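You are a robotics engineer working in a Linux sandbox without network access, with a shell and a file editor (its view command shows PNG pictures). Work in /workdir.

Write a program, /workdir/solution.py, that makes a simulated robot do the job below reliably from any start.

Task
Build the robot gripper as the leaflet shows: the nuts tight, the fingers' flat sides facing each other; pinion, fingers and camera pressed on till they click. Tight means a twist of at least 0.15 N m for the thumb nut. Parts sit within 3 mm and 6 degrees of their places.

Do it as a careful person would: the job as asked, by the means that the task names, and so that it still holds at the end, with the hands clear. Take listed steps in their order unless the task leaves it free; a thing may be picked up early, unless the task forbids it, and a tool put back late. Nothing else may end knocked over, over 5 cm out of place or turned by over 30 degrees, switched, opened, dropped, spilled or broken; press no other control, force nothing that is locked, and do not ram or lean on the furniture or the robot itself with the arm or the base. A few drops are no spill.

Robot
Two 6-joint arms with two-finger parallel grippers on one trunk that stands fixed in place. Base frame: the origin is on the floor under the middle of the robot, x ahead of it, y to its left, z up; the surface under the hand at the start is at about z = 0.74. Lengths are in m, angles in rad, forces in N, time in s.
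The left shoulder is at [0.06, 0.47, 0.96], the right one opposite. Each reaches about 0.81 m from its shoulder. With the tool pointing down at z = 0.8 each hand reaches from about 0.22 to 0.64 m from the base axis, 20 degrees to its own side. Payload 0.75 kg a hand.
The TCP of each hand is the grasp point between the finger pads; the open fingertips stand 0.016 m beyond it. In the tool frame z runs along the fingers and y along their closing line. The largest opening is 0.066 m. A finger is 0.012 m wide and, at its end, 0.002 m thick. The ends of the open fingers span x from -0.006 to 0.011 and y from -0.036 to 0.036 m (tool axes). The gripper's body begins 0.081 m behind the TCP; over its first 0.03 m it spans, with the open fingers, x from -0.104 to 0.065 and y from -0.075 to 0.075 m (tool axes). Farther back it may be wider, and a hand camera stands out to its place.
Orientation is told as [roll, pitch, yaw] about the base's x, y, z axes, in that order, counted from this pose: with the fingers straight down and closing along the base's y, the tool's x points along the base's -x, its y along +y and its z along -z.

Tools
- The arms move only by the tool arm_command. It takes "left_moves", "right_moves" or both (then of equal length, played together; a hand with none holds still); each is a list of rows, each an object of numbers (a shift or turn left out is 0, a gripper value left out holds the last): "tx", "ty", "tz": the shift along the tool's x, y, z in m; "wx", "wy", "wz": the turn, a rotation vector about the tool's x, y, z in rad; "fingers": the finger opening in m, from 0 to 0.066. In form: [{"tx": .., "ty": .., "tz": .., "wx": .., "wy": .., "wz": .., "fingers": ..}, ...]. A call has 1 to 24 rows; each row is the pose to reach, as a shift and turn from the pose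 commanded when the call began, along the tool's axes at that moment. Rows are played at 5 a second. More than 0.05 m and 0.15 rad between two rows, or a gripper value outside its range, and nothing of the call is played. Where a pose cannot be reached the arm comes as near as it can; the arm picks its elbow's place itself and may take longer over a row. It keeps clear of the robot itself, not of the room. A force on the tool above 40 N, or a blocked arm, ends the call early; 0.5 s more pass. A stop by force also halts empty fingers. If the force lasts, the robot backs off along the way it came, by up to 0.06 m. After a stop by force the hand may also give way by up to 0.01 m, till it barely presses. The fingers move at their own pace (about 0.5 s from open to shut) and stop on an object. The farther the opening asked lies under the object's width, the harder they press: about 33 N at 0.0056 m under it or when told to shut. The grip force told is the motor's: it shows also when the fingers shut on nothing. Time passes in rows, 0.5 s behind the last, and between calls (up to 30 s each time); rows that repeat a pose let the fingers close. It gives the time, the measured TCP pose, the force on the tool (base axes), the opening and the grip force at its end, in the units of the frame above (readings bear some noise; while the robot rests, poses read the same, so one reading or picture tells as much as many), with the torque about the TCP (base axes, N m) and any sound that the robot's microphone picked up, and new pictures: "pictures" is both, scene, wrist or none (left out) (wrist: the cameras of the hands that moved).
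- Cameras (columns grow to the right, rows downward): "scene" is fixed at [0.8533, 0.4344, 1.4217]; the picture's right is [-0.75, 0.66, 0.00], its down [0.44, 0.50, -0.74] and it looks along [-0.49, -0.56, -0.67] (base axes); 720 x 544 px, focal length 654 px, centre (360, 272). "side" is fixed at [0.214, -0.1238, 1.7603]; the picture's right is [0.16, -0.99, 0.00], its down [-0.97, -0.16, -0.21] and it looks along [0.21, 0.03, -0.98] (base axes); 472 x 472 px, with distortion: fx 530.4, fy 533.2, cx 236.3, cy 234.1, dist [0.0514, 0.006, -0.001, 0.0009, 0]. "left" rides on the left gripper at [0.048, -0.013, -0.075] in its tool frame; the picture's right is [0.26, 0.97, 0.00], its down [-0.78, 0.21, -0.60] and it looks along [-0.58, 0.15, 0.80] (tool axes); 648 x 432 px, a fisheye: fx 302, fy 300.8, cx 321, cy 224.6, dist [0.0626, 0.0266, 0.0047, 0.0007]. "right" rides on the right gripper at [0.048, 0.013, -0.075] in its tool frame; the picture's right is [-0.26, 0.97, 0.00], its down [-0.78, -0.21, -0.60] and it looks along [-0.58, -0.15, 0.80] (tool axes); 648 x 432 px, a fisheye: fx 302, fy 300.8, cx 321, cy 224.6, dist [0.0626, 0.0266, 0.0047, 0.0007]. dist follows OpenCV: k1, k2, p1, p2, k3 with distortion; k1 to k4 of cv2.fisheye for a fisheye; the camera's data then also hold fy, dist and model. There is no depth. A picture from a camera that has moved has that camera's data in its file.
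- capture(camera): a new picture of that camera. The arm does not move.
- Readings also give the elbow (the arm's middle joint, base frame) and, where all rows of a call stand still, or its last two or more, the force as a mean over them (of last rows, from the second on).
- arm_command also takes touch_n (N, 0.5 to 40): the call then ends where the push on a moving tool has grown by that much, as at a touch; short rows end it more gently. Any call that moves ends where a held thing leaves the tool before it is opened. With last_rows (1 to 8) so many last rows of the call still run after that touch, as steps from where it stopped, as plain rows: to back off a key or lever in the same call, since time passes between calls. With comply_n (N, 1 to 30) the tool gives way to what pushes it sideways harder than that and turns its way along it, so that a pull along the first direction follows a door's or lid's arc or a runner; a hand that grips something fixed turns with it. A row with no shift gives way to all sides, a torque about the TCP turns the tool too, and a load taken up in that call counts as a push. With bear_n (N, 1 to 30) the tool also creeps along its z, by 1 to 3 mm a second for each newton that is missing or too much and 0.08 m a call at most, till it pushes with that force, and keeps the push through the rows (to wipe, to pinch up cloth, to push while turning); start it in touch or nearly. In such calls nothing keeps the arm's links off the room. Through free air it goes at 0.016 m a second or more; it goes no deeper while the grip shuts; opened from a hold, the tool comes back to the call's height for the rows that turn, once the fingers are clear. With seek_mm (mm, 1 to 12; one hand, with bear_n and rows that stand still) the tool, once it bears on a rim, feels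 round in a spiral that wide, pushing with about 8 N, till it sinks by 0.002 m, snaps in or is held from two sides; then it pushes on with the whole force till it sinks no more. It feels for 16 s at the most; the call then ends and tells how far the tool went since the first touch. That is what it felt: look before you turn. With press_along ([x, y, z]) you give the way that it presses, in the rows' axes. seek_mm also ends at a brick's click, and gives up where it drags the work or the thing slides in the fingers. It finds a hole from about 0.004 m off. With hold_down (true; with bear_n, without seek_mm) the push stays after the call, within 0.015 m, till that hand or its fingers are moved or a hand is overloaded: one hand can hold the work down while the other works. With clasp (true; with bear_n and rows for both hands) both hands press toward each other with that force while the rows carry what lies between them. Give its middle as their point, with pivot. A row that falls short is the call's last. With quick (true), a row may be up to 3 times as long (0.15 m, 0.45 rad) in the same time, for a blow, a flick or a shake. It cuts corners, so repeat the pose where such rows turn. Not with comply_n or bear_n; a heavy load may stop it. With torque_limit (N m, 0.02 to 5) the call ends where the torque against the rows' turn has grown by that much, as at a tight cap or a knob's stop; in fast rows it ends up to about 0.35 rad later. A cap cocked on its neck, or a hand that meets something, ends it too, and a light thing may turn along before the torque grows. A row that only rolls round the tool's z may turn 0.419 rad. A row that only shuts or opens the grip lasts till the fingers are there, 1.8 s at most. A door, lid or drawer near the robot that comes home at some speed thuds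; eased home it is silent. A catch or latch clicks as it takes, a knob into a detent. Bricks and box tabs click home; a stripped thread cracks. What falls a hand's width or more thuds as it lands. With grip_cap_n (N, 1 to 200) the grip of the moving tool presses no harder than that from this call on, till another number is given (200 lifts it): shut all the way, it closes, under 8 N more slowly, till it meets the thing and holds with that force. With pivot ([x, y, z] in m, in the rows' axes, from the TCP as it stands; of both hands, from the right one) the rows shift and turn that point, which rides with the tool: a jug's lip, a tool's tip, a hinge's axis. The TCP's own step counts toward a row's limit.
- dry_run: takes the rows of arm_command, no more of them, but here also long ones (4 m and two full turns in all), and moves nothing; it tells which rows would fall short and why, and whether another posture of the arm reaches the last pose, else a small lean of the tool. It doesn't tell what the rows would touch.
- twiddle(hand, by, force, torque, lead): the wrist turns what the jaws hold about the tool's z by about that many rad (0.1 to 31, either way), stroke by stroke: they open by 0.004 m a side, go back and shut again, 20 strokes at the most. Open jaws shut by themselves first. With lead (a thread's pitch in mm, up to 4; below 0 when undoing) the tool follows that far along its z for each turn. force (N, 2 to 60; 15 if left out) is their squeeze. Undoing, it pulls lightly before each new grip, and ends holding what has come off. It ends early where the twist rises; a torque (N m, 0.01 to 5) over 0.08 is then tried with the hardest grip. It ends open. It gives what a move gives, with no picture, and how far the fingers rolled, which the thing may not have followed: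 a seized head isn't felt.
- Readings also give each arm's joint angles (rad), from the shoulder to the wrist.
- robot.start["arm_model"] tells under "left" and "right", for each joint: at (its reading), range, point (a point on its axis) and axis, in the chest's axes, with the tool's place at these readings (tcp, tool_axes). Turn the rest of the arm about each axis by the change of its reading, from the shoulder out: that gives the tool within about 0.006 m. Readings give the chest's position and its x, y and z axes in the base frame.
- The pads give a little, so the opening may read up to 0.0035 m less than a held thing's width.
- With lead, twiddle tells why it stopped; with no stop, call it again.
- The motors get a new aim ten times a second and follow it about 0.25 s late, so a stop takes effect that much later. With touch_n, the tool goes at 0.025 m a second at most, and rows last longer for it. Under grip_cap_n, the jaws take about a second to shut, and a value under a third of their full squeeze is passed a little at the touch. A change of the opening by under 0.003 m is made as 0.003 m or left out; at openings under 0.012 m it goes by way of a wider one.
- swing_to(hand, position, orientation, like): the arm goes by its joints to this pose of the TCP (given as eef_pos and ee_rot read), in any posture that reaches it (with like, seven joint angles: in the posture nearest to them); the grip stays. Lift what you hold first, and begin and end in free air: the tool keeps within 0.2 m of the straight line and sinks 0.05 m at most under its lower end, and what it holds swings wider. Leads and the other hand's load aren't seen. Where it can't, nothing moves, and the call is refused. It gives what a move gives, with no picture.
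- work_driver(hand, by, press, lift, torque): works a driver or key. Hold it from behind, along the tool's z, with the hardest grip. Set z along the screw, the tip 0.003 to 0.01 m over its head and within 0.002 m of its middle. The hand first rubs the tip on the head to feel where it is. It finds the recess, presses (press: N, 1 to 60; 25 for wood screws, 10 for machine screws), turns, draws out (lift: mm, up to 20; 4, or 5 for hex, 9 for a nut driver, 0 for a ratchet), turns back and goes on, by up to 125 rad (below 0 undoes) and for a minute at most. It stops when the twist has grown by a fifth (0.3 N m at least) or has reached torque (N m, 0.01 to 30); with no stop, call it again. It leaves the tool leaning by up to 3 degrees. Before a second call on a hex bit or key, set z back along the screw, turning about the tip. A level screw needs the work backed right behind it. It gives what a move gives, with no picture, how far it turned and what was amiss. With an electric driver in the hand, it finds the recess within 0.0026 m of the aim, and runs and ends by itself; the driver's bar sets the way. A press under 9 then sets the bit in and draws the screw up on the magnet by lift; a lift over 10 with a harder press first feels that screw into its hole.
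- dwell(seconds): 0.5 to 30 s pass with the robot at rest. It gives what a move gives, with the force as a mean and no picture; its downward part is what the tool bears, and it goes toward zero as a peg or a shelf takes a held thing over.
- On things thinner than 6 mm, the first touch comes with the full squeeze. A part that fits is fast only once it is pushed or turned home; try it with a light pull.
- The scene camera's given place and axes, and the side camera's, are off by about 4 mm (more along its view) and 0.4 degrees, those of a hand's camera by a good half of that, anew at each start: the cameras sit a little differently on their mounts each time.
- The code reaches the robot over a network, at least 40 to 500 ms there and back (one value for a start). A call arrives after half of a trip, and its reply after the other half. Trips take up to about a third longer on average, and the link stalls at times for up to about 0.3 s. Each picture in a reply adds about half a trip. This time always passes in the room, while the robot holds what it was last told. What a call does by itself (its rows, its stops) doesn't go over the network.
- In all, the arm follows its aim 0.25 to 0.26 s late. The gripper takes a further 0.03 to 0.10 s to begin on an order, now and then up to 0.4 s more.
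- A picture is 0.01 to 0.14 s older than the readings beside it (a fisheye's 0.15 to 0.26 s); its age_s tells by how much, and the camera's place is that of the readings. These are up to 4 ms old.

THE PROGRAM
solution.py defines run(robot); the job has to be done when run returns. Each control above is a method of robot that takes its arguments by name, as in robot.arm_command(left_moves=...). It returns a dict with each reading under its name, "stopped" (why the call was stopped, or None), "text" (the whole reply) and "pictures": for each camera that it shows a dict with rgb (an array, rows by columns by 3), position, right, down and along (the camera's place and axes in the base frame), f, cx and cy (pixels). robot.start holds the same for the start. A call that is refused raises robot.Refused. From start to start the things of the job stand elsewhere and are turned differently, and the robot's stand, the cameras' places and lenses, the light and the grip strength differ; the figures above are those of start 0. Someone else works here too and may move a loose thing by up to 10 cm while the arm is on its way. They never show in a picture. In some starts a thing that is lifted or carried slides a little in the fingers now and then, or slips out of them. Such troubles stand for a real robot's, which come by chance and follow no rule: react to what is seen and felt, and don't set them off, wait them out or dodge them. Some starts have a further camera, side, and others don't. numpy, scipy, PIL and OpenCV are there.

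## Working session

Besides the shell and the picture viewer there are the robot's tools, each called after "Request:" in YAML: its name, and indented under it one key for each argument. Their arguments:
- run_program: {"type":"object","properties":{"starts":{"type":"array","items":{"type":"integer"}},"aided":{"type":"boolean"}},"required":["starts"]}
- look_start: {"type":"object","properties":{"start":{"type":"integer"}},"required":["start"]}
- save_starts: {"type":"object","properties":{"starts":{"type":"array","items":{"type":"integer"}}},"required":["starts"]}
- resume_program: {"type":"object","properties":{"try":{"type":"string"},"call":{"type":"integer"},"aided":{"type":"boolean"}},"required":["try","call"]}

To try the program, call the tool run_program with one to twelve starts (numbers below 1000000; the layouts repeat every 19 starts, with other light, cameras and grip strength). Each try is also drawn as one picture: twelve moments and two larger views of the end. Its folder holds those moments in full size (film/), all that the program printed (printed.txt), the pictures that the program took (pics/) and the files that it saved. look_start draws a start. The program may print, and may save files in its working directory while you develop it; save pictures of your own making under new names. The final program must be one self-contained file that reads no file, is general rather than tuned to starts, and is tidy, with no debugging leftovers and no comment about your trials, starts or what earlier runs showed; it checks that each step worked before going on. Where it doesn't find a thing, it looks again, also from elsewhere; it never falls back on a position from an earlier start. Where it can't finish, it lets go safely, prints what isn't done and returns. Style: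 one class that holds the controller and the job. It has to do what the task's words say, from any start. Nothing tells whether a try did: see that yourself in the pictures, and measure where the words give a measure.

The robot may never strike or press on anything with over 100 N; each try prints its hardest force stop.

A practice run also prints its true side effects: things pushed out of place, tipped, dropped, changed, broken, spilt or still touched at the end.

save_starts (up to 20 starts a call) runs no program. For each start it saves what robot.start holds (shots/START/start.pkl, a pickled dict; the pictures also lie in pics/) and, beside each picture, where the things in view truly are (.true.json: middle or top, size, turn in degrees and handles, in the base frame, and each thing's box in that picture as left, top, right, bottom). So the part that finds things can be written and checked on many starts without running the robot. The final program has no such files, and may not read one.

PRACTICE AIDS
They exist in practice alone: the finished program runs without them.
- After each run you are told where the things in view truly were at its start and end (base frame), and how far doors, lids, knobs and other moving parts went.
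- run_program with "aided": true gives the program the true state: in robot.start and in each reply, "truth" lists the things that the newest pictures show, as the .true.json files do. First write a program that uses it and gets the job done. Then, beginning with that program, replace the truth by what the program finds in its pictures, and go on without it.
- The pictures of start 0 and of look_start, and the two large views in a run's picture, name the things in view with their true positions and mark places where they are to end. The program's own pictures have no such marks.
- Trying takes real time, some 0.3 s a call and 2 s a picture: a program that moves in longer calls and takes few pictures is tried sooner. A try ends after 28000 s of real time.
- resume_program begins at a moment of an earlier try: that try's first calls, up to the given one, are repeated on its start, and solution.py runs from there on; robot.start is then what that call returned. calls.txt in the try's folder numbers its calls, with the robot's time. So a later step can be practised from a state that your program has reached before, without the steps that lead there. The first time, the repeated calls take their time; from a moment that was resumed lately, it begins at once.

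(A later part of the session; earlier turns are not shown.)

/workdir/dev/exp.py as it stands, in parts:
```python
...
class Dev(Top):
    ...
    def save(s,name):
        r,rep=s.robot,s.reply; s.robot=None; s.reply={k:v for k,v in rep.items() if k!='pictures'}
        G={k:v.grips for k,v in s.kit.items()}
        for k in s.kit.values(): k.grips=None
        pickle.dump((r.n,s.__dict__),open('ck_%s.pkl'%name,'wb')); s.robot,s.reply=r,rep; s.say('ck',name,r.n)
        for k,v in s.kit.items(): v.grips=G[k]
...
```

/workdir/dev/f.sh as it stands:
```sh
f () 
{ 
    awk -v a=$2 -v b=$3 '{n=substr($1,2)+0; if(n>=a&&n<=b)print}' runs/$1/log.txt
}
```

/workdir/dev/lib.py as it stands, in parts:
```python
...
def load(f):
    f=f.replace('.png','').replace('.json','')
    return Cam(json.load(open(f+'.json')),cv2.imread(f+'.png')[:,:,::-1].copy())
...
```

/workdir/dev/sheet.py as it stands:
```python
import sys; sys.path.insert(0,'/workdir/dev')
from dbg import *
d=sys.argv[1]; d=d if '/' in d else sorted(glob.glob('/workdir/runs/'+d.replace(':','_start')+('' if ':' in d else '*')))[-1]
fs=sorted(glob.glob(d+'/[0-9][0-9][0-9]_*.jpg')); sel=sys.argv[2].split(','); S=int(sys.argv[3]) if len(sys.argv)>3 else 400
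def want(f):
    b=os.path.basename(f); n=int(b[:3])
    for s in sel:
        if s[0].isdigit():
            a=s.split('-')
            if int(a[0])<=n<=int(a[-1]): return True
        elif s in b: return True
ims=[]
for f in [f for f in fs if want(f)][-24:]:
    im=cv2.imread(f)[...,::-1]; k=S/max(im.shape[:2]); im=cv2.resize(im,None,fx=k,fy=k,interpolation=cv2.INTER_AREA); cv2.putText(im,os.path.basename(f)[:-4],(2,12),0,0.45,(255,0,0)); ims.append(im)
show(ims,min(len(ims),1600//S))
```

```bash
cd /workdir; . dev/f.sh; g(){ echo "== $1"; f $1 $2 $3 | grep "TRY\|TROUBLE\|SINK\|HOME\|PRESS" | sed 's/aim.*\] z/z/; s/bias.*//' | cut -c1-100 | head -$4; }; g 035_start3 99 112 16; g 035_start3 694 738 16;  g 035_start10 768 816 12; g 035_start1 678 721 14; python dev/sheet.py 035:3 37,40,42,48,50,52,380,382 400; cp tmp/a.png tmp/b.png;  python dev/sheet.py 035:1 24,26,28,333,335,338,341,344 400; python - <<'E'
from PIL import Image
a=[Image.open('/workdir/tmp/%s.png'%n) for n in 'ba']
im=Image.new('RGB',(1600,sum(i.height for i in a))); y=0
for i in a: im.paste(i,(0,y)); y+=i.height
im.save('/workdir/tmp/a.png')
E
```

```text
== 035_start3
[99 358] TRY pinion 5 [-0.6  0.3] z -4.8 [ 0.6  0.1 -0.2] enc 828.1 Fz 4.6 
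[100 360] SINK left 0.3 F [-2.4  3.   6.7] [  2  22  10 -10  -9  13] 
[101 362] PRESS 14 dz -1.3 F [ 4.8 -4.3 11.3] 
[102 364] PRESS 21 dz -1.6 F [ 2.7 -3.9 19.5] 
[103 365] PRESS 27 dz -3.1 F [ 6.  -5.8 21.7] 
[104 367] PRESS 32 dz -7.2 F [ 4.  -4.  25.4] 
[106 372] TRY pinion 6 [ 3.2 -5.4] z 1.2 [-9.4 -3.1 -0.5] enc 828.3 Fz 4.4 
[107 378] TRY pinion 7 [ 0.  -1.6] z -0.4 [ 0.1 -0.1 -0.2] enc 828.7 Fz 8.2 
[108 381] TRY pinion 8 [1.5 0.2] z -0.3 [ 0.1 -0.5  0.1] enc 828.8 Fz 6.3 
[109 385] TRY pinion 9 [-0.3 -1.1] z -0.5 [ 0.  -0.2 -0.1] enc 828.8 Fz 5.9 
[110 388] TRY pinion 10 [-0.   0.1] z -0.5 [-0.3 -0.2 -0.1] enc 828.7 Fz 5.5 
[111 392] TRY pinion 11 [-1.3 -0.3] z -0.6 [-0.2 -0.2 -0.1] enc 828.7 Fz 4.6 
[112 396] TRY pinion 12 [-1.8  0.5] z -0.5 [ 0.  -0.1 -0.2] enc 828.7 Fz 7.0 
== 035_start3
[694 2166] TRY camera 1 [-1.5  1.5] z 4.3 [ 1.2  1.3 -0.1] enc 807.8 Fz 0.8 
[695 2170] TRY camera 2 [ 1.4 -1.2] z -0.9 [-0.2 -0.5 -0.1] enc 801.7 Fz 5.7 
[696 2173] TRY camera 3 [-0.1 -0.4] z -1.7 [-0.1  0.6  0. ] enc 801.4 Fz 5.0 
[697 2177] TRY camera 4 [-0.  -1.1] z -0.8 [-0.3  0.1 -0.2] enc 802.1 Fz 5.4 
[698 2181] TRY camera 5 [-0.1 -0. ] z -2.0 [-0.1 -0.4 -0.1] enc 800.8 Fz 4.6 
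[699 2185] TRY camera 6 [-0.4  1.3] z -1.6 [-0.  -0.7 -0. ] enc 801.5 Fz 5.6 
[700 2188] TRY camera 7 [-0.2 -1.1] z -1.2 [-0.3 -0.3 -0.2] enc 802.0 Fz 6.0 
[701 2192] TRY camera 8 [-0.3  1.4] z -1.5 [ 0.3 -0.5  0.2] enc 801.4 Fz 4.7 
[702 2196] TRY camera 9 [-0.2 -1.2] z -1.1 [-0.3 -0.2 -0. ] enc 802.0 Fz 4.4 
[703 2200] TRY camera 10 [-0.5  0.7] z -2.0 [0.  0.2 0.3] enc 801.6 Fz 4.4 
[704 2203] TRY camera 11 [-0.6  0.8] z -2.0 [ 0.1  0.2 -0.1] enc 801.3 Fz 4.7 
[705 2207] TRY camera 12 [-0.3  0.9] z -1.8 [ 0.2  0.3 -0.4] enc 801.4 Fz 3.8 
[706 2211] TRY camera 13 [ 1.  -0.6] z -1.1 [-0.2 -0.  -0.1] enc 801.6 Fz 7.7 
[707 2214] TRY camera 14 [ 0.2 -0.7] z -1.3 [-0.4  1.1 -0.1] enc 801.7 Fz 3.2 
[708 2218] TRY camera 15 [-0. -0.] z -2.0 [0.2 1.1 0.1] enc 800.7 Fz 4.6 
[709 2222] TRY camera 16 [-0.1  0.7] z -1.9 [ 0.3  0.7 -0.1] enc 800.9 Fz 6.7 
== 035_start10
[768 2356] TRY camera 6 [-0.1 -0. ] z -2.0 [ 0.1  0.  -0.2] enc 801.3 Fz 8.4 
[769 2360] TRY camera 7 [-0.3  0.7] z -3.2 [ 0.2  0.3 -0.1] enc 800.1 Fz 5.7 
[770 2362] SINK left 8.2 F [-2.2  2.8  9.2] [  4  26   4   0 -10  -4] 
[771 2366] TRY camera 8 [ 0.9 -0.6] z -1.2 [-0.2  0.1 -0.2] enc 802.0 Fz 8.3 
[772 2369] TRY camera 9 [-0.2 -0.8] z -1.5 [-0.1  0.6  0. ] enc 801.8 Fz 8.5 
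[773 2373] TRY camera 10 [1.7 1.7] z -0.7 [ 0.2 -0.2  0.1] enc 802.3 Fz 8.6 
[774 2377] TRY camera 11 [-0.3 -0.3] z -1.7 [-0.1  0.4 -0.2] enc 801.7 Fz 8.0 
[775 2381] TRY camera 12 [-0.2 -0.2] z -1.9 [-0.1  0.3 -0.2] enc 801.6 Fz 7.0 
[776 2385] TRY camera 13 [ 0.1 -0.5] z -1.4 [-0.2  0.5 -0.2] enc 801.7 Fz 8.1 
[777 2389] TRY camera 14 [-0.1 -0.3] z -1.7 [ 0.   1.3 -0.3] enc 801.3 Fz 7.5 
[778 2393] TRY camera 15 [3.6 0.1] z 0.4 [-0.4 -0.3 -0. ] enc 802.6 Fz 6.6 
[779 2397] TRY camera 16 [-0.2  0.2] z -2.1 [-0.1  0.4 -0.2] enc 800.8 Fz 7.4 
== 035_start1
[678 1992] TRY pad 2 [2.6 2.3] z 1.7 [ 0.3 -0.2  0.2] enc 899.5 Fz 5.0 
[679 1995] TRY pad 3 [-0.6 -0.1] z 0.1 [ 0.3 -0.1  0. ] enc 897.6 Fz 5.0 
[680 2000] TRY pad 4 [1.2 1.6] z 0.9 [-0.   0.1 -0.1] enc 898.2 Fz 4.8 
[681 2003] TRY pad 5 [1.  0.2] z 0.5 [ 0.1 -0.1 -0.2] enc 897.4 Fz 4.5 
[682 2007] TRY pad 6 [-0.3 -0.1] z 1.4 [ 0.   0.1 -0.1] enc 898.3 Fz 2.9 
[683 2011] TRY pad 7 [ 2.4 -4. ] z 3.0 [ 0.2  0.  -0.1] enc 899.4 Fz 7.3 
[684 2015] TRY pad 8 [-0.3  0.1] z 1.6 [-0.1 -0.2 -0.2] enc 898.1 Fz 4.1 
[685 2019] TRY pad 9 [0.6 0.2] z 1.3 [0.1 0.1 0. ] enc 897.9 Fz 4.3 
[686 2023] TRY pad 10 [-0.7 -0.7] z 1.5 [ 0.1 -0.1 -0. ] enc 898.2 Fz 3.0 
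[687 2027] TRY pad 11 [-0.   0.1] z 0.7 [0.4 0.1 0.1] enc 896.3 Fz 3.4 
[688 2031] TRY pad 12 [1.2 0.6] z 0.2 [-0.3  0.3  0.3] enc 896.3 Fz 3.4 
[689 2035] TRY pad 13 [ 0.  -0.2] z 1.6 [-0.2  0.1 -0.1] enc 897.7 Fz 5.1 
[690 2038] TRY pad 14 [ 0.6 -3.6] z 3.3 [ 0.3 -0.3 -0.2] enc 899.4 Fz 10.8 
[691 2043] TRY pad 15 [1.6 0.2] z 1.7 [-0.1  0.  -0. ] enc 897.9 Fz 4.3 
```

View /workdir/tmp/a.png

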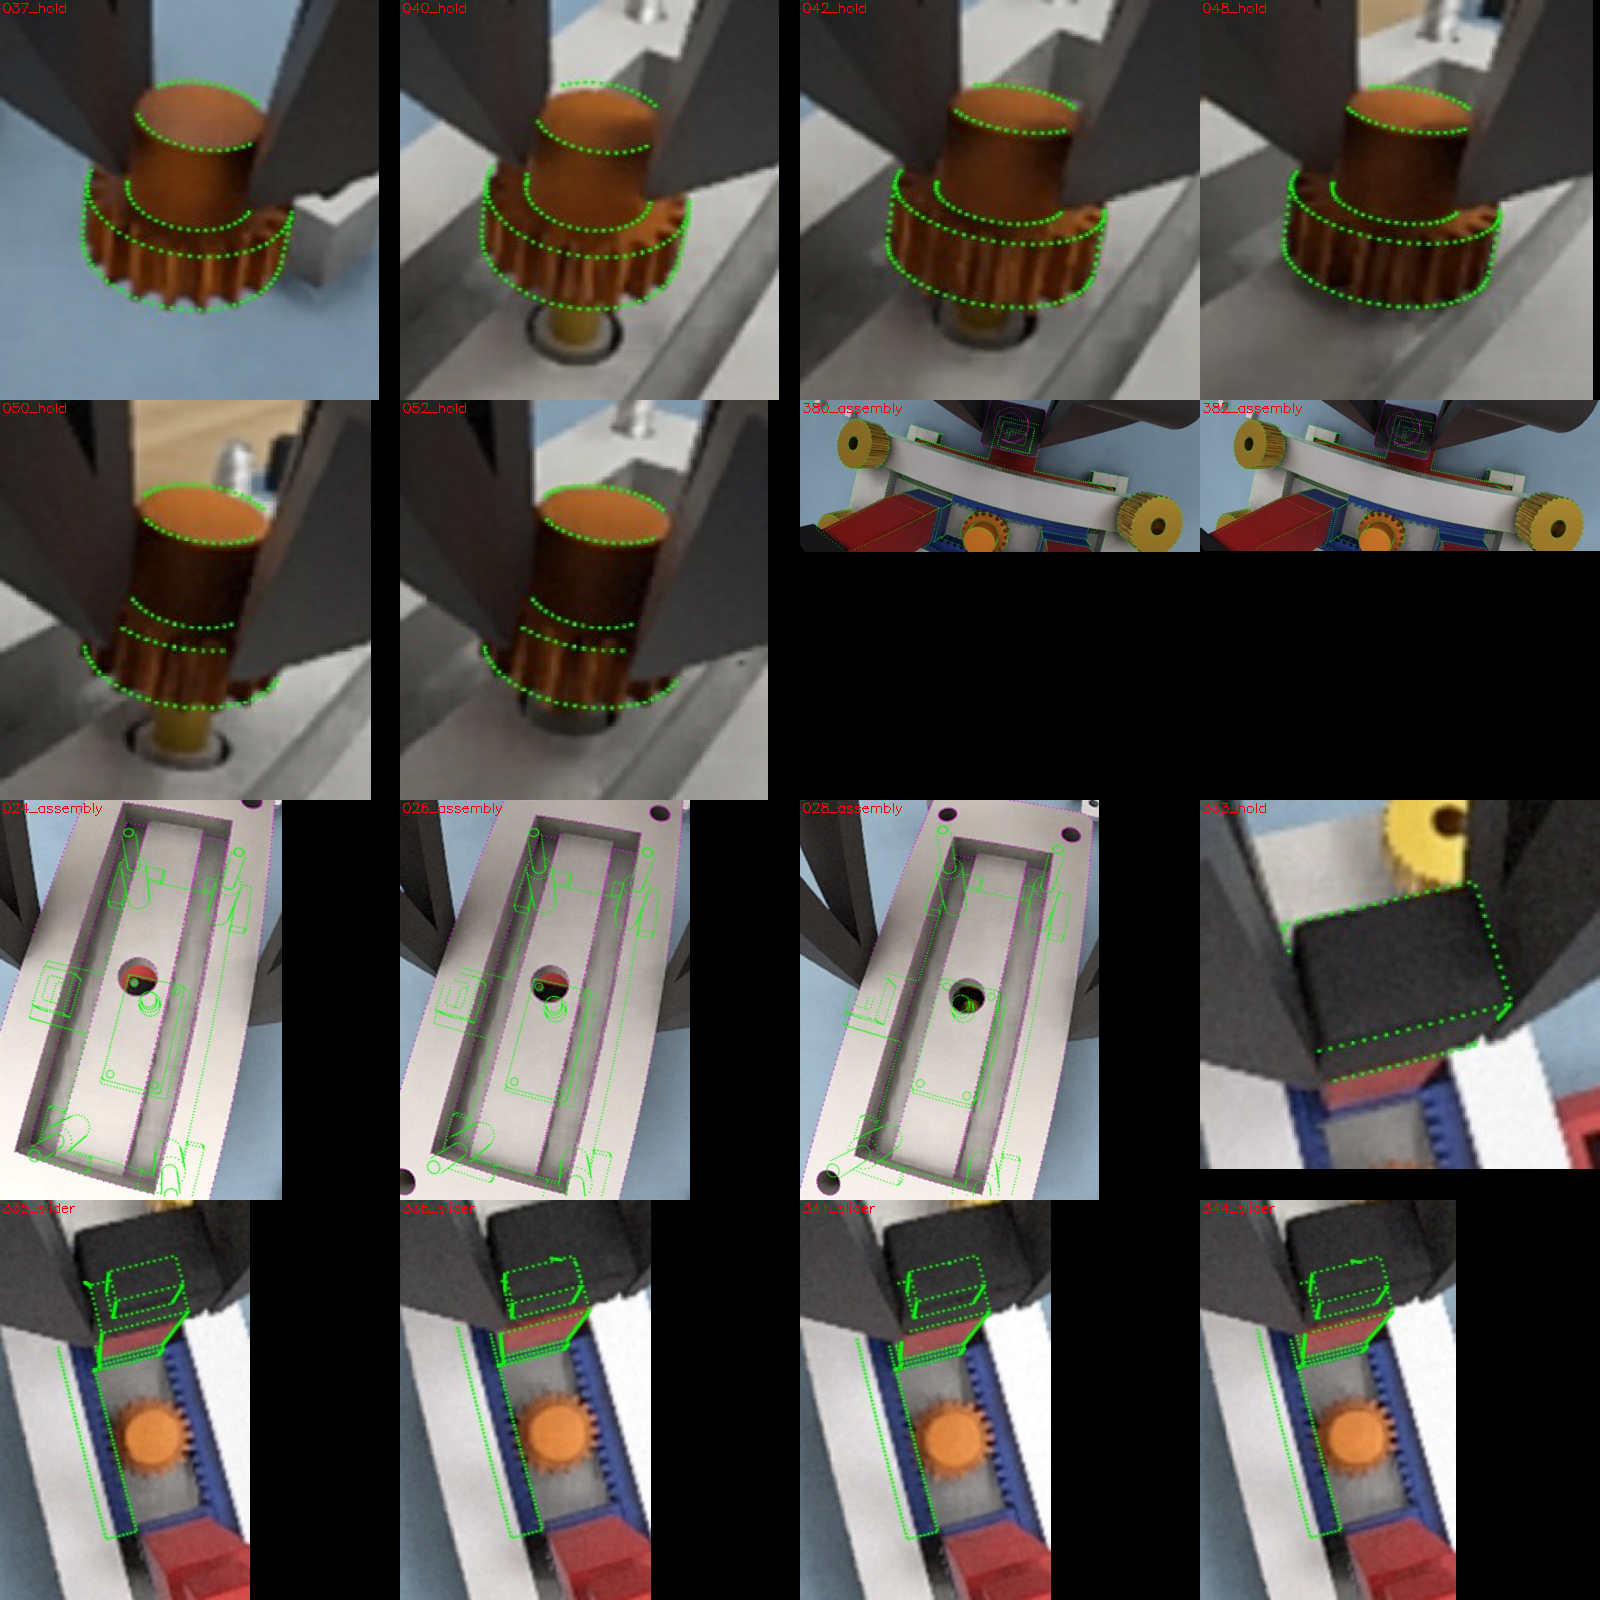

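```bash
cd /workdir; for n in 1 2 3 4 8 10; do echo "== $n"; awk '/MOVE camera .* final/{p=1} p' runs/035_start$n/log.txt | grep "MOVE\|TRY\|SINK\|PRESS\|DONE" | sed 's/aim.*\] z/z/; s/bias.*//; s/np.float64//g' | cut -c1-110 | awk '/MOVE/{print;next}{a[++n]=$0}END{for(i=(n>6?n-6:1);i<=n;i++)print a[i]}'; done;  python dev/sheet.py 035:10 297,298,302,304,306,308,305,307 400
```

```text
== 1
[796 2351] MOVE camera left final [8, 8] elbow [(1.32), (0.72)] w 26 [ 0.  0. 22.]
[803 2374] TRY camera 1 [-0.1 -1.4] z 9.6 [ 0.3 -0.6  0.3] enc 812.4 Fz 4.3 
[804 2378] TRY camera 2 [0.7 0.2] z -3.8 [0.2 0.3 0.3] enc 799.2 Fz 5.5 
[806 2381] SINK left 3.8 F [-2.   1.6 10.3] [  3  25  14   0 -17  -7] 
[807 2383] PRESS 14 dz -1.3 F [-0.9  1.4  9.9] 
[808 2384] PRESS 21 dz -5.7 F [  7.2 -10.1  11.3] ['heard: snap']
[812 2389] DONE 15 camera cpu 334 mem 237
== 2
[619 1888] MOVE camera right final [8, 8] elbow [(0.84), (1.22)] w 26 [ 0.  0. 22.]
[627 1912] TRY camera 1 [-2.5  0.5] z 7.5 [-0.  -0.1 -0.3] enc 811.7 Fz 3.5 
[628 1916] TRY camera 2 [ 0.3 -0.3] z -2.3 [ 0.  -0.5 -0.2] enc 801.4 Fz 6.9 
[630 1920] SINK left 4.1 F [-2.8 -3.6 15.5] [ -3  27  10  -2 -15   6] 
[631 1921] PRESS 14 dz -0.3 F [ 2.9  2.7 10.4] 
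[632 1923] PRESS 21 dz -2.9 F [ 7.4  8.9 12. ] 
[633 1924] PRESS 27 dz -4.8 F [ 2.5  1.9 23. ] ['heard: snap']
[637 1930] DONE 15 camera cpu 243 mem 243
== 3
[687 2141] MOVE camera left final [22, 23] elbow [(0.69), (0.5)] w 26 [ 0.  0. 22.]
[744 2348] MOVE camera left final [30, 30] elbow [(1.83), (0.63)] w 26 [ 0.  0. 22.]
[753 2378] TRY camera 4 [-0.9 -0.4] z -1.1 [ 0.1  0.  -0.4] enc 797.4 Fz 6.9 
[754 2383] TRY camera 5 [-0.9 -0.1] z -1.6 [0.1 1.6 0.1] enc 797.3 Fz 6.3 
[755 2386] TRY camera 6 [-1.   0.5] z -2.6 [0.1 0.5 0. ] enc 796.5 Fz 5.4 
[757 2390] SINK left 4.4 F [-9.4 12.8 13.6] [  5  24  14   1 -23 -14] 
[758 2392] PRESS 14 dz -0.3 F [ 1.9 -5.7 11.3] 
[759 2394] PRESS 21 dz -4.6 F [  9.2 -16.5  14.3] ['heard: snap']
[763 2400] DONE 15 camera cpu 278 mem 247
== 4
[645 1725] MOVE camera left final [8, 8] elbow [(1.74), (1.19)] w 26 [ 0.  0. 22.]
[651 1744] TRY camera 1 [-1.3  1.8] z 8.0 [-0.2  0.1 -0.4] enc 812.5 Fz 2.9 
[652 1747] TRY camera 2 [ 0.5 -0.1] z -3.9 [-0.3  0.6 -0. ] enc 800.2 Fz 6.6 
[654 1751] SINK left 4.0 F [-4.8  5.3 12.4] [  2  27  10   2 -17  -6] 
[655 1752] PRESS 14 dz -1.1 F [ 3.3 -2.4 11.1] 
[656 1754] PRESS 21 dz -4.8 F [ 4.9 -4.4 12.3] ['heard: snap']
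[660 1758] DONE 15 camera cpu 227 mem 243
== 8
[667 2037] MOVE camera right final [7, 8] elbow [(0.92), (1.27)] w 26 [ 0.  0. 22.]
[676 2062] TRY camera 1 [-0.6 -1.4] z 9.3 [ 0.3  0.5 -0.2] enc 812.3 Fz 3.9 
[677 2066] TRY camera 2 [0.5 0.3] z -3.2 [-0.1 -0.3 -0.1] enc 799.9 Fz 5.9 
[679 2069] SINK left 3.7 F [-6.  -5.9 15. ] [  1  26  11  -5 -19   6] 
[680 2071] PRESS 14 dz -0.8 F [-0.2 -0.1 12.8] 
[681 2072] PRESS 21 dz -4.6 F [ 5.6  5.1 16.3] ['heard: snap']
[685 2078] DONE 15 camera cpu 301 mem 254
== 10
[752 2296] MOVE camera left final [22, 23] elbow [(0.62), (1.0)] w 26 [ 0.  0. 22.]
[822 2539] MOVE camera left final [7, 8] elbow [(1.53), (0.7)] w 26 [ 0.  0. 22.]
[816 2524] SINK left 7.9 F [-6.5  6.3  7.1] [ 4 27 -6 -6 -3 -1] 
[831 2566] TRY camera 1 [-3.1  1.5] z 8.4 [-0.3 -1.1 -0.1] enc 813.6 Fz 1.7 
[832 2570] TRY camera 2 [0.6 0.3] z -2.9 [-0.2 -0.7  0.1] enc 801.9 Fz 4.7 
[834 2574] SINK left 5.0 F [-2.6  1.2  9.3] [ 2 33 -1 -1 -6  0] 
[835 2576] PRESS 14 dz -1.3 F [ 11.6 -12.9   9.6] 
[836 2578] PRESS 21 dz -5.4 F [ 7.8 -6.2 11.6] ['heard: snap']
[840 2584] DONE 15 camera cpu 279 mem 243
```

View /workdir/tmp/a.png

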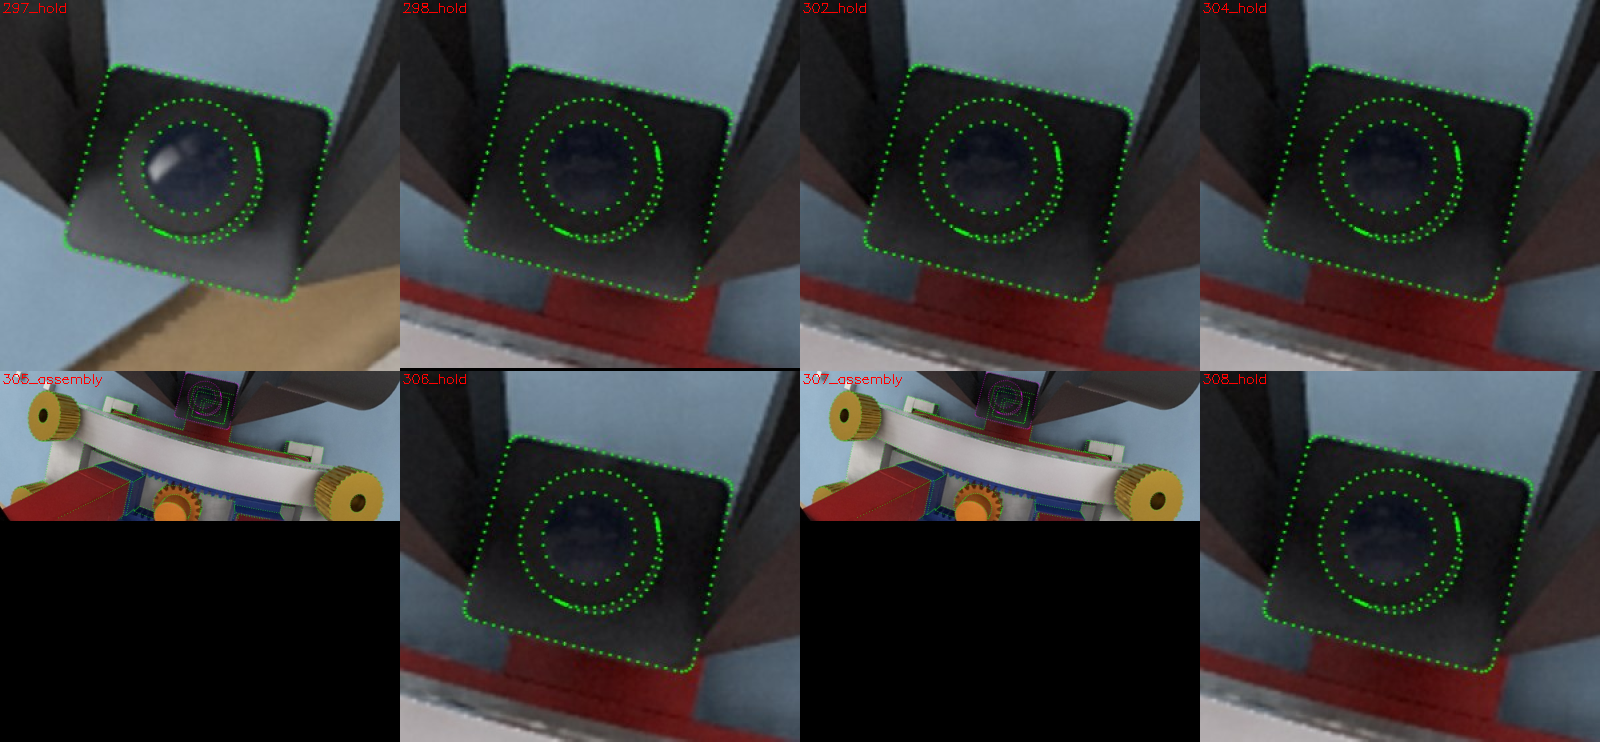

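```bash
cd /workdir; . dev/f.sh; g(){ echo "== $1"; f $1 $2 $3 | grep "inspect\|TROUBLE\|MOVE\|survey\|hover\|shut\|ready\|open end" | sed 's/np.float64//g' | cut -c1-140 | head -$4; }; g 035_start7 0 280 44;  g 035_start12 587 672 16; g 035_start13 446 490 12; g 035_start17 30 80 14; g 035_start17 638 670 12
```

```text
== 035_start7
[33 140] survey 11
[33 140] ready rms 0.60 [ 407.9 -147.7  749.7    0.     0.     0.5] 15 []
[33 140] ck ready 33
[34 166] inspect nut 1.00 rival 0.82 tilt 0 [62. 34.  8.] #1
[34 166] MOVE nut right down [0, 0] elbow [(0.92), (1.61)] w 22 [ 0.  0. 10.]
[35 183] hover 0.97 [-0.3  0.4  1.   0.6  0.1 -0. ] #2
[37 187] shut right [ 1.4 -0.4  0.7 -0.1  0.2 -0.2] open 20.7 of 21.5 31.3
[43 202] inspect servo 0.97 rival 0.87 tilt 0 [-103.   24.   25.] #5
[43 202] MOVE servo right final [0, 0] elbow [(1.59), (1.38)] w 24 [ 0.  0. 23.]
[44 206] hover 1.04 [ 0.2  0.1  0.4 -0.5  0.1 -0.1] #6
[46 209] shut right [ 0.7 -0.4  1.3 -0.  -0.2 -0.1] open 23.1 of 24.0 32.1
[58 236] inspect track 1.18 rival 0.96 tilt 0 [-114.  215.    8.] #18
[58 236] MOVE track right final [7, 8] elbow [(0.77), (1.41)] w 60 [0. 0. 8.]
[59 245] hover 1.17 [-0.5  0.2  0.4  0.   0.2  0.1] #19
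[61 248] shut right [-2.   0.2  0.8  0.1 -0.3 -0. ] open 58.8 of 60.0 32.4
[75 279] inspect pinion 0.94 rival 0.68 tilt 0 [58. 92.  8.] #31
[75 279] MOVE pinion right final [0, 0] elbow [(0.61), (1.33)] w 13 [ 0.  0. 13.]
[77 291] hover 0.87 [-0.1  0.2 -0.9 -0.  -0.6  0. ] #32
[79 294] shut right [-2.1  2.7  3.  -0.5 -0.2 -0.1] open 15.6 of 13.0 32.4
[79 294] TROUBLE the fingers did not close on the pinion as they should
[82 300] inspect pinion 0.90 rival 0.65 tilt 1 [57. 90.  8.] #33
[82 300] MOVE pinion right final [1, 0] elbow [(0.65), (1.33)] w 13 [ 0.  0. 13.]
[84 318] hover 0.94 [-0.5 -0.1 -0.7  0.1  0.1 -0. ] #34
[90 328] shut right [ 0.2 -0.7 -0.4  0.2 -0.  -0. ] open 11.6 of 13.0 32.2
[112 388] survey 9
[114 402] inspect rack 0.96 rival 0.72 tilt 43 [   8. -357.    6.] #46
[115 412] inspect rack 0.98 rival 0.65 tilt 41 [   8. -357.    7.] #47
[115 412] MOVE rack right final [33, 8] elbow [(2.09), (1.31)] w 20 [ 0. 10. 13.]
[116 419] hover 0.87 [ 1.  -0.2 -0.1 -0.7 -2.9  0.1] #48
[118 422] shut right [-1.4 -0.4  1.  -0.2  0.  -0.2] open 19.0 of 20.0 31.8
[139 483] survey 9
[149 525] survey 9
[162 576] survey 10
[173 620] survey 10
[173 620] TROUBLE no rack was found
[185 670] survey 9
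[196 712] survey 10
[206 756] survey 9
[216 795] survey 9
[216 795] TROUBLE no rack was found
[227 834] survey 8
[229 846] inspect rack 0.98 rival 0.00 tilt 26 [ 149. -297.    3.] #61
[230 855] inspect rack 0.91 rival 0.00 tilt 27 [ 148. -297.    4.] #62
[230 855] TROUBLE no grip takes the rack to its place
== 035_start12
[597 1818] survey 9
[608 1858] survey 10
[619 1895] survey 10
[629 1923] survey 9
[629 1923] TROUBLE no nut was found
[642 1955] survey 10
[653 1995] survey 9
[662 2026] survey 8
[671 2056] survey 8
[671 2056] TROUBLE no nut was found
== 035_start13
[455 1460] survey 8
[468 1504] survey 10
[469 1513] inspect nut 0.90 rival 0.83 tilt 180 [142. -22.  -2.] #179
[471 1520] inspect nut 0.91 rival 0.84 tilt 179 [142. -21.  -2.] #180
[471 1520] TROUBLE no grip takes the nut to its place
[484 1570] survey 9
[487 1584] inspect nut 0.89 rival 0.82 tilt 180 [142. -21.  -2.] #181
[488 1590] inspect nut 0.90 rival 0.84 tilt 180 [142. -21.  -2.] #182
[488 1590] TROUBLE no grip takes the nut to its place
== 035_start17
[32 120] survey 9
[32 120] ready rms 0.66 [460.4  -2.5 750.5   0.    0.   -0.2] 16 [('nut', (0.67))]
[32 120] ck ready 32
[33 142] inspect nut 1.00 rival 0.82 tilt 0 [88. 45.  8.] #1
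[33 142] MOVE nut left down [22, 22] elbow [(0.67), (0.76)] w 22 [ 0.  0. 10.]
[34 154] hover 1.00 [-1.4  1.5  0.5  0.5 -0.   0. ] #2
[36 157] shut left [-0.3  0.7  0.4 -0.1  0.2  0.1] open 20.4 of 21.5 25.2
[42 173] inspect pad 0.96 rival 0.89 tilt 90 [133. -22.  -4.] #5
[44 182] inspect pad 0.95 rival 0.67 tilt 90 [133. -22.  -4.] #6
[44 182] open end 0.74 2
[44 182] MOVE pad right down [30, 29] elbow [(0.0), (1.86)] w 18 [ 0.  3. 11.]
[45 188] hover 0.79 [-2.8 -1.  -1.9  1.   1.1 -0.5] #7
[51 196] TROUBLE the right arm was stopped: stopped in row 3 (right hand): the force on the tool passed its limit at 40 N (the readings are 
[54 201] inspect pad 0.97 rival 0.62 tilt 90 [132. -25.  -4.] #8
== 035_start17
[649 1910] survey 10
[651 1918] inspect pad 0.96 rival 0.62 tilt 90 [134. -23.  -4.] #290
[653 1926] inspect pad 0.90 rival 0.58 tilt 90 [134. -23.  -4.] #291
[653 1926] open end 0.60 2
[653 1926] TROUBLE no grip takes the pad to its place
[666 1970] survey 10
[667 1974] inspect pad 0.97 rival 0.62 tilt 90 [133. -24.  -4.] #292
[668 1980] inspect pad 0.96 rival 0.62 tilt 90 [133. -24.  -4.] #293
[668 1980] open end 0.63 2
[668 1980] TROUBLE no grip takes the pad to its place
```

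```bash
cd /workdir; ls shots/7/pics; python - <<'E'
from PIL import Image
import json,glob
im=Image.new('RGB',(1440,1088))
for k,n in enumerate((7,12,13,17)):
    im.paste(Image.open(f'/workdir/shots/{n}/pics/000_scene.png'),(720*(k%2),544*(k//2)))
im.save('/workdir/tmp/a.png')
for n in range(19):
    T={}
    for f in glob.glob(f'/workdir/shots/{n}/pics/*.true.json'):
        for t in json.load(open(f))['things']: T[(t['name'],tuple(t['centre']))]=t
    fg=[t for t in T.values() if t['name']=='finger']; b=max(fg,key=lambda t:t['centre'][1])['centre']; bx,by=b[0]+.03,b[1]+.155
    print(n,round(bx,3),round(by,3),[(t['name'][:7],round((t['centre'][0]-bx)*1e3),round((t['centre'][1]-by)*1e3),round(t['centre'][2]*1e3-750),round(t.get('tilt',0))) for t in T.values() if t['centre'][0]-bx>0.112 or abs(t['centre'][1]-by)>0.36])
    if n==17: print([t for t in T.values() if 'leaf' in t['name']])
E
```

```text
000_left.json
000_left.png
000_left.true.json
000_right.json
000_right.png
000_right.true.json
000_scene.json
000_scene.png
000_scene.true.json
000_side.json
000_side.png
000_side.true.json
0 0.463 -0.1 []
1 0.463 0.0 [('pinion', -101, 382, -2, 102), ('thumb n', 5, -373, -2, 0), ('thumb n', 113, -174, 8, 0)]
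2 0.463 -0.1 [('rack', 122, -307, 13, 11), ('fingert', 131, -262, -1, 90)]
3 0.463 -0.05 [('thumb n', 125, -160, 1, 51)]
4 0.463 0.1 [('rack tr', -73, 371, 7, 7)]
5 0.463 -0.1 [('wrist c', 120, 61, 11, 0)]
6 0.513 -0.15 []
7 0.413 -0.15 [('rack', 146, -296, 4, 34)]
8 0.463 -0.1 [('fingert', 141, -346, -1, 90), ('wrist c', 3, 401, 1, 90)]
9 0.413 -0.1 [('rack', 127, -300, 13, 11)]
10 0.513 0.05 []
11 0.463 0.1 [('pinion', 95, 379, -2, 102), ('thumb n', 60, -375, 0, 90)]
12 0.463 0.0 [('pinion', 137, 104, -2, 102), ('thumb n', 157, -337, -2, 180)]
13 0.463 -0.1 [('thumb n', 142, -21, -2, 180)]
14 0.463 0.0 [('rack', 103, -386, 2, 90)]
15 0.463 0.0 []
16 0.463 -0.15 [('rack', 130, -372, 4, 42), ('thumb n', -72, -371, 0, 43)]
17 0.463 0.0 [('fingert', 133, -23, -4, 90), ('thumb n', 86, -375, 0, 90)]
[]
18 0.463 0.0 [('rack', -150, -365, 13, 23), ('pinion', 140, 114, -2, 102)]
```

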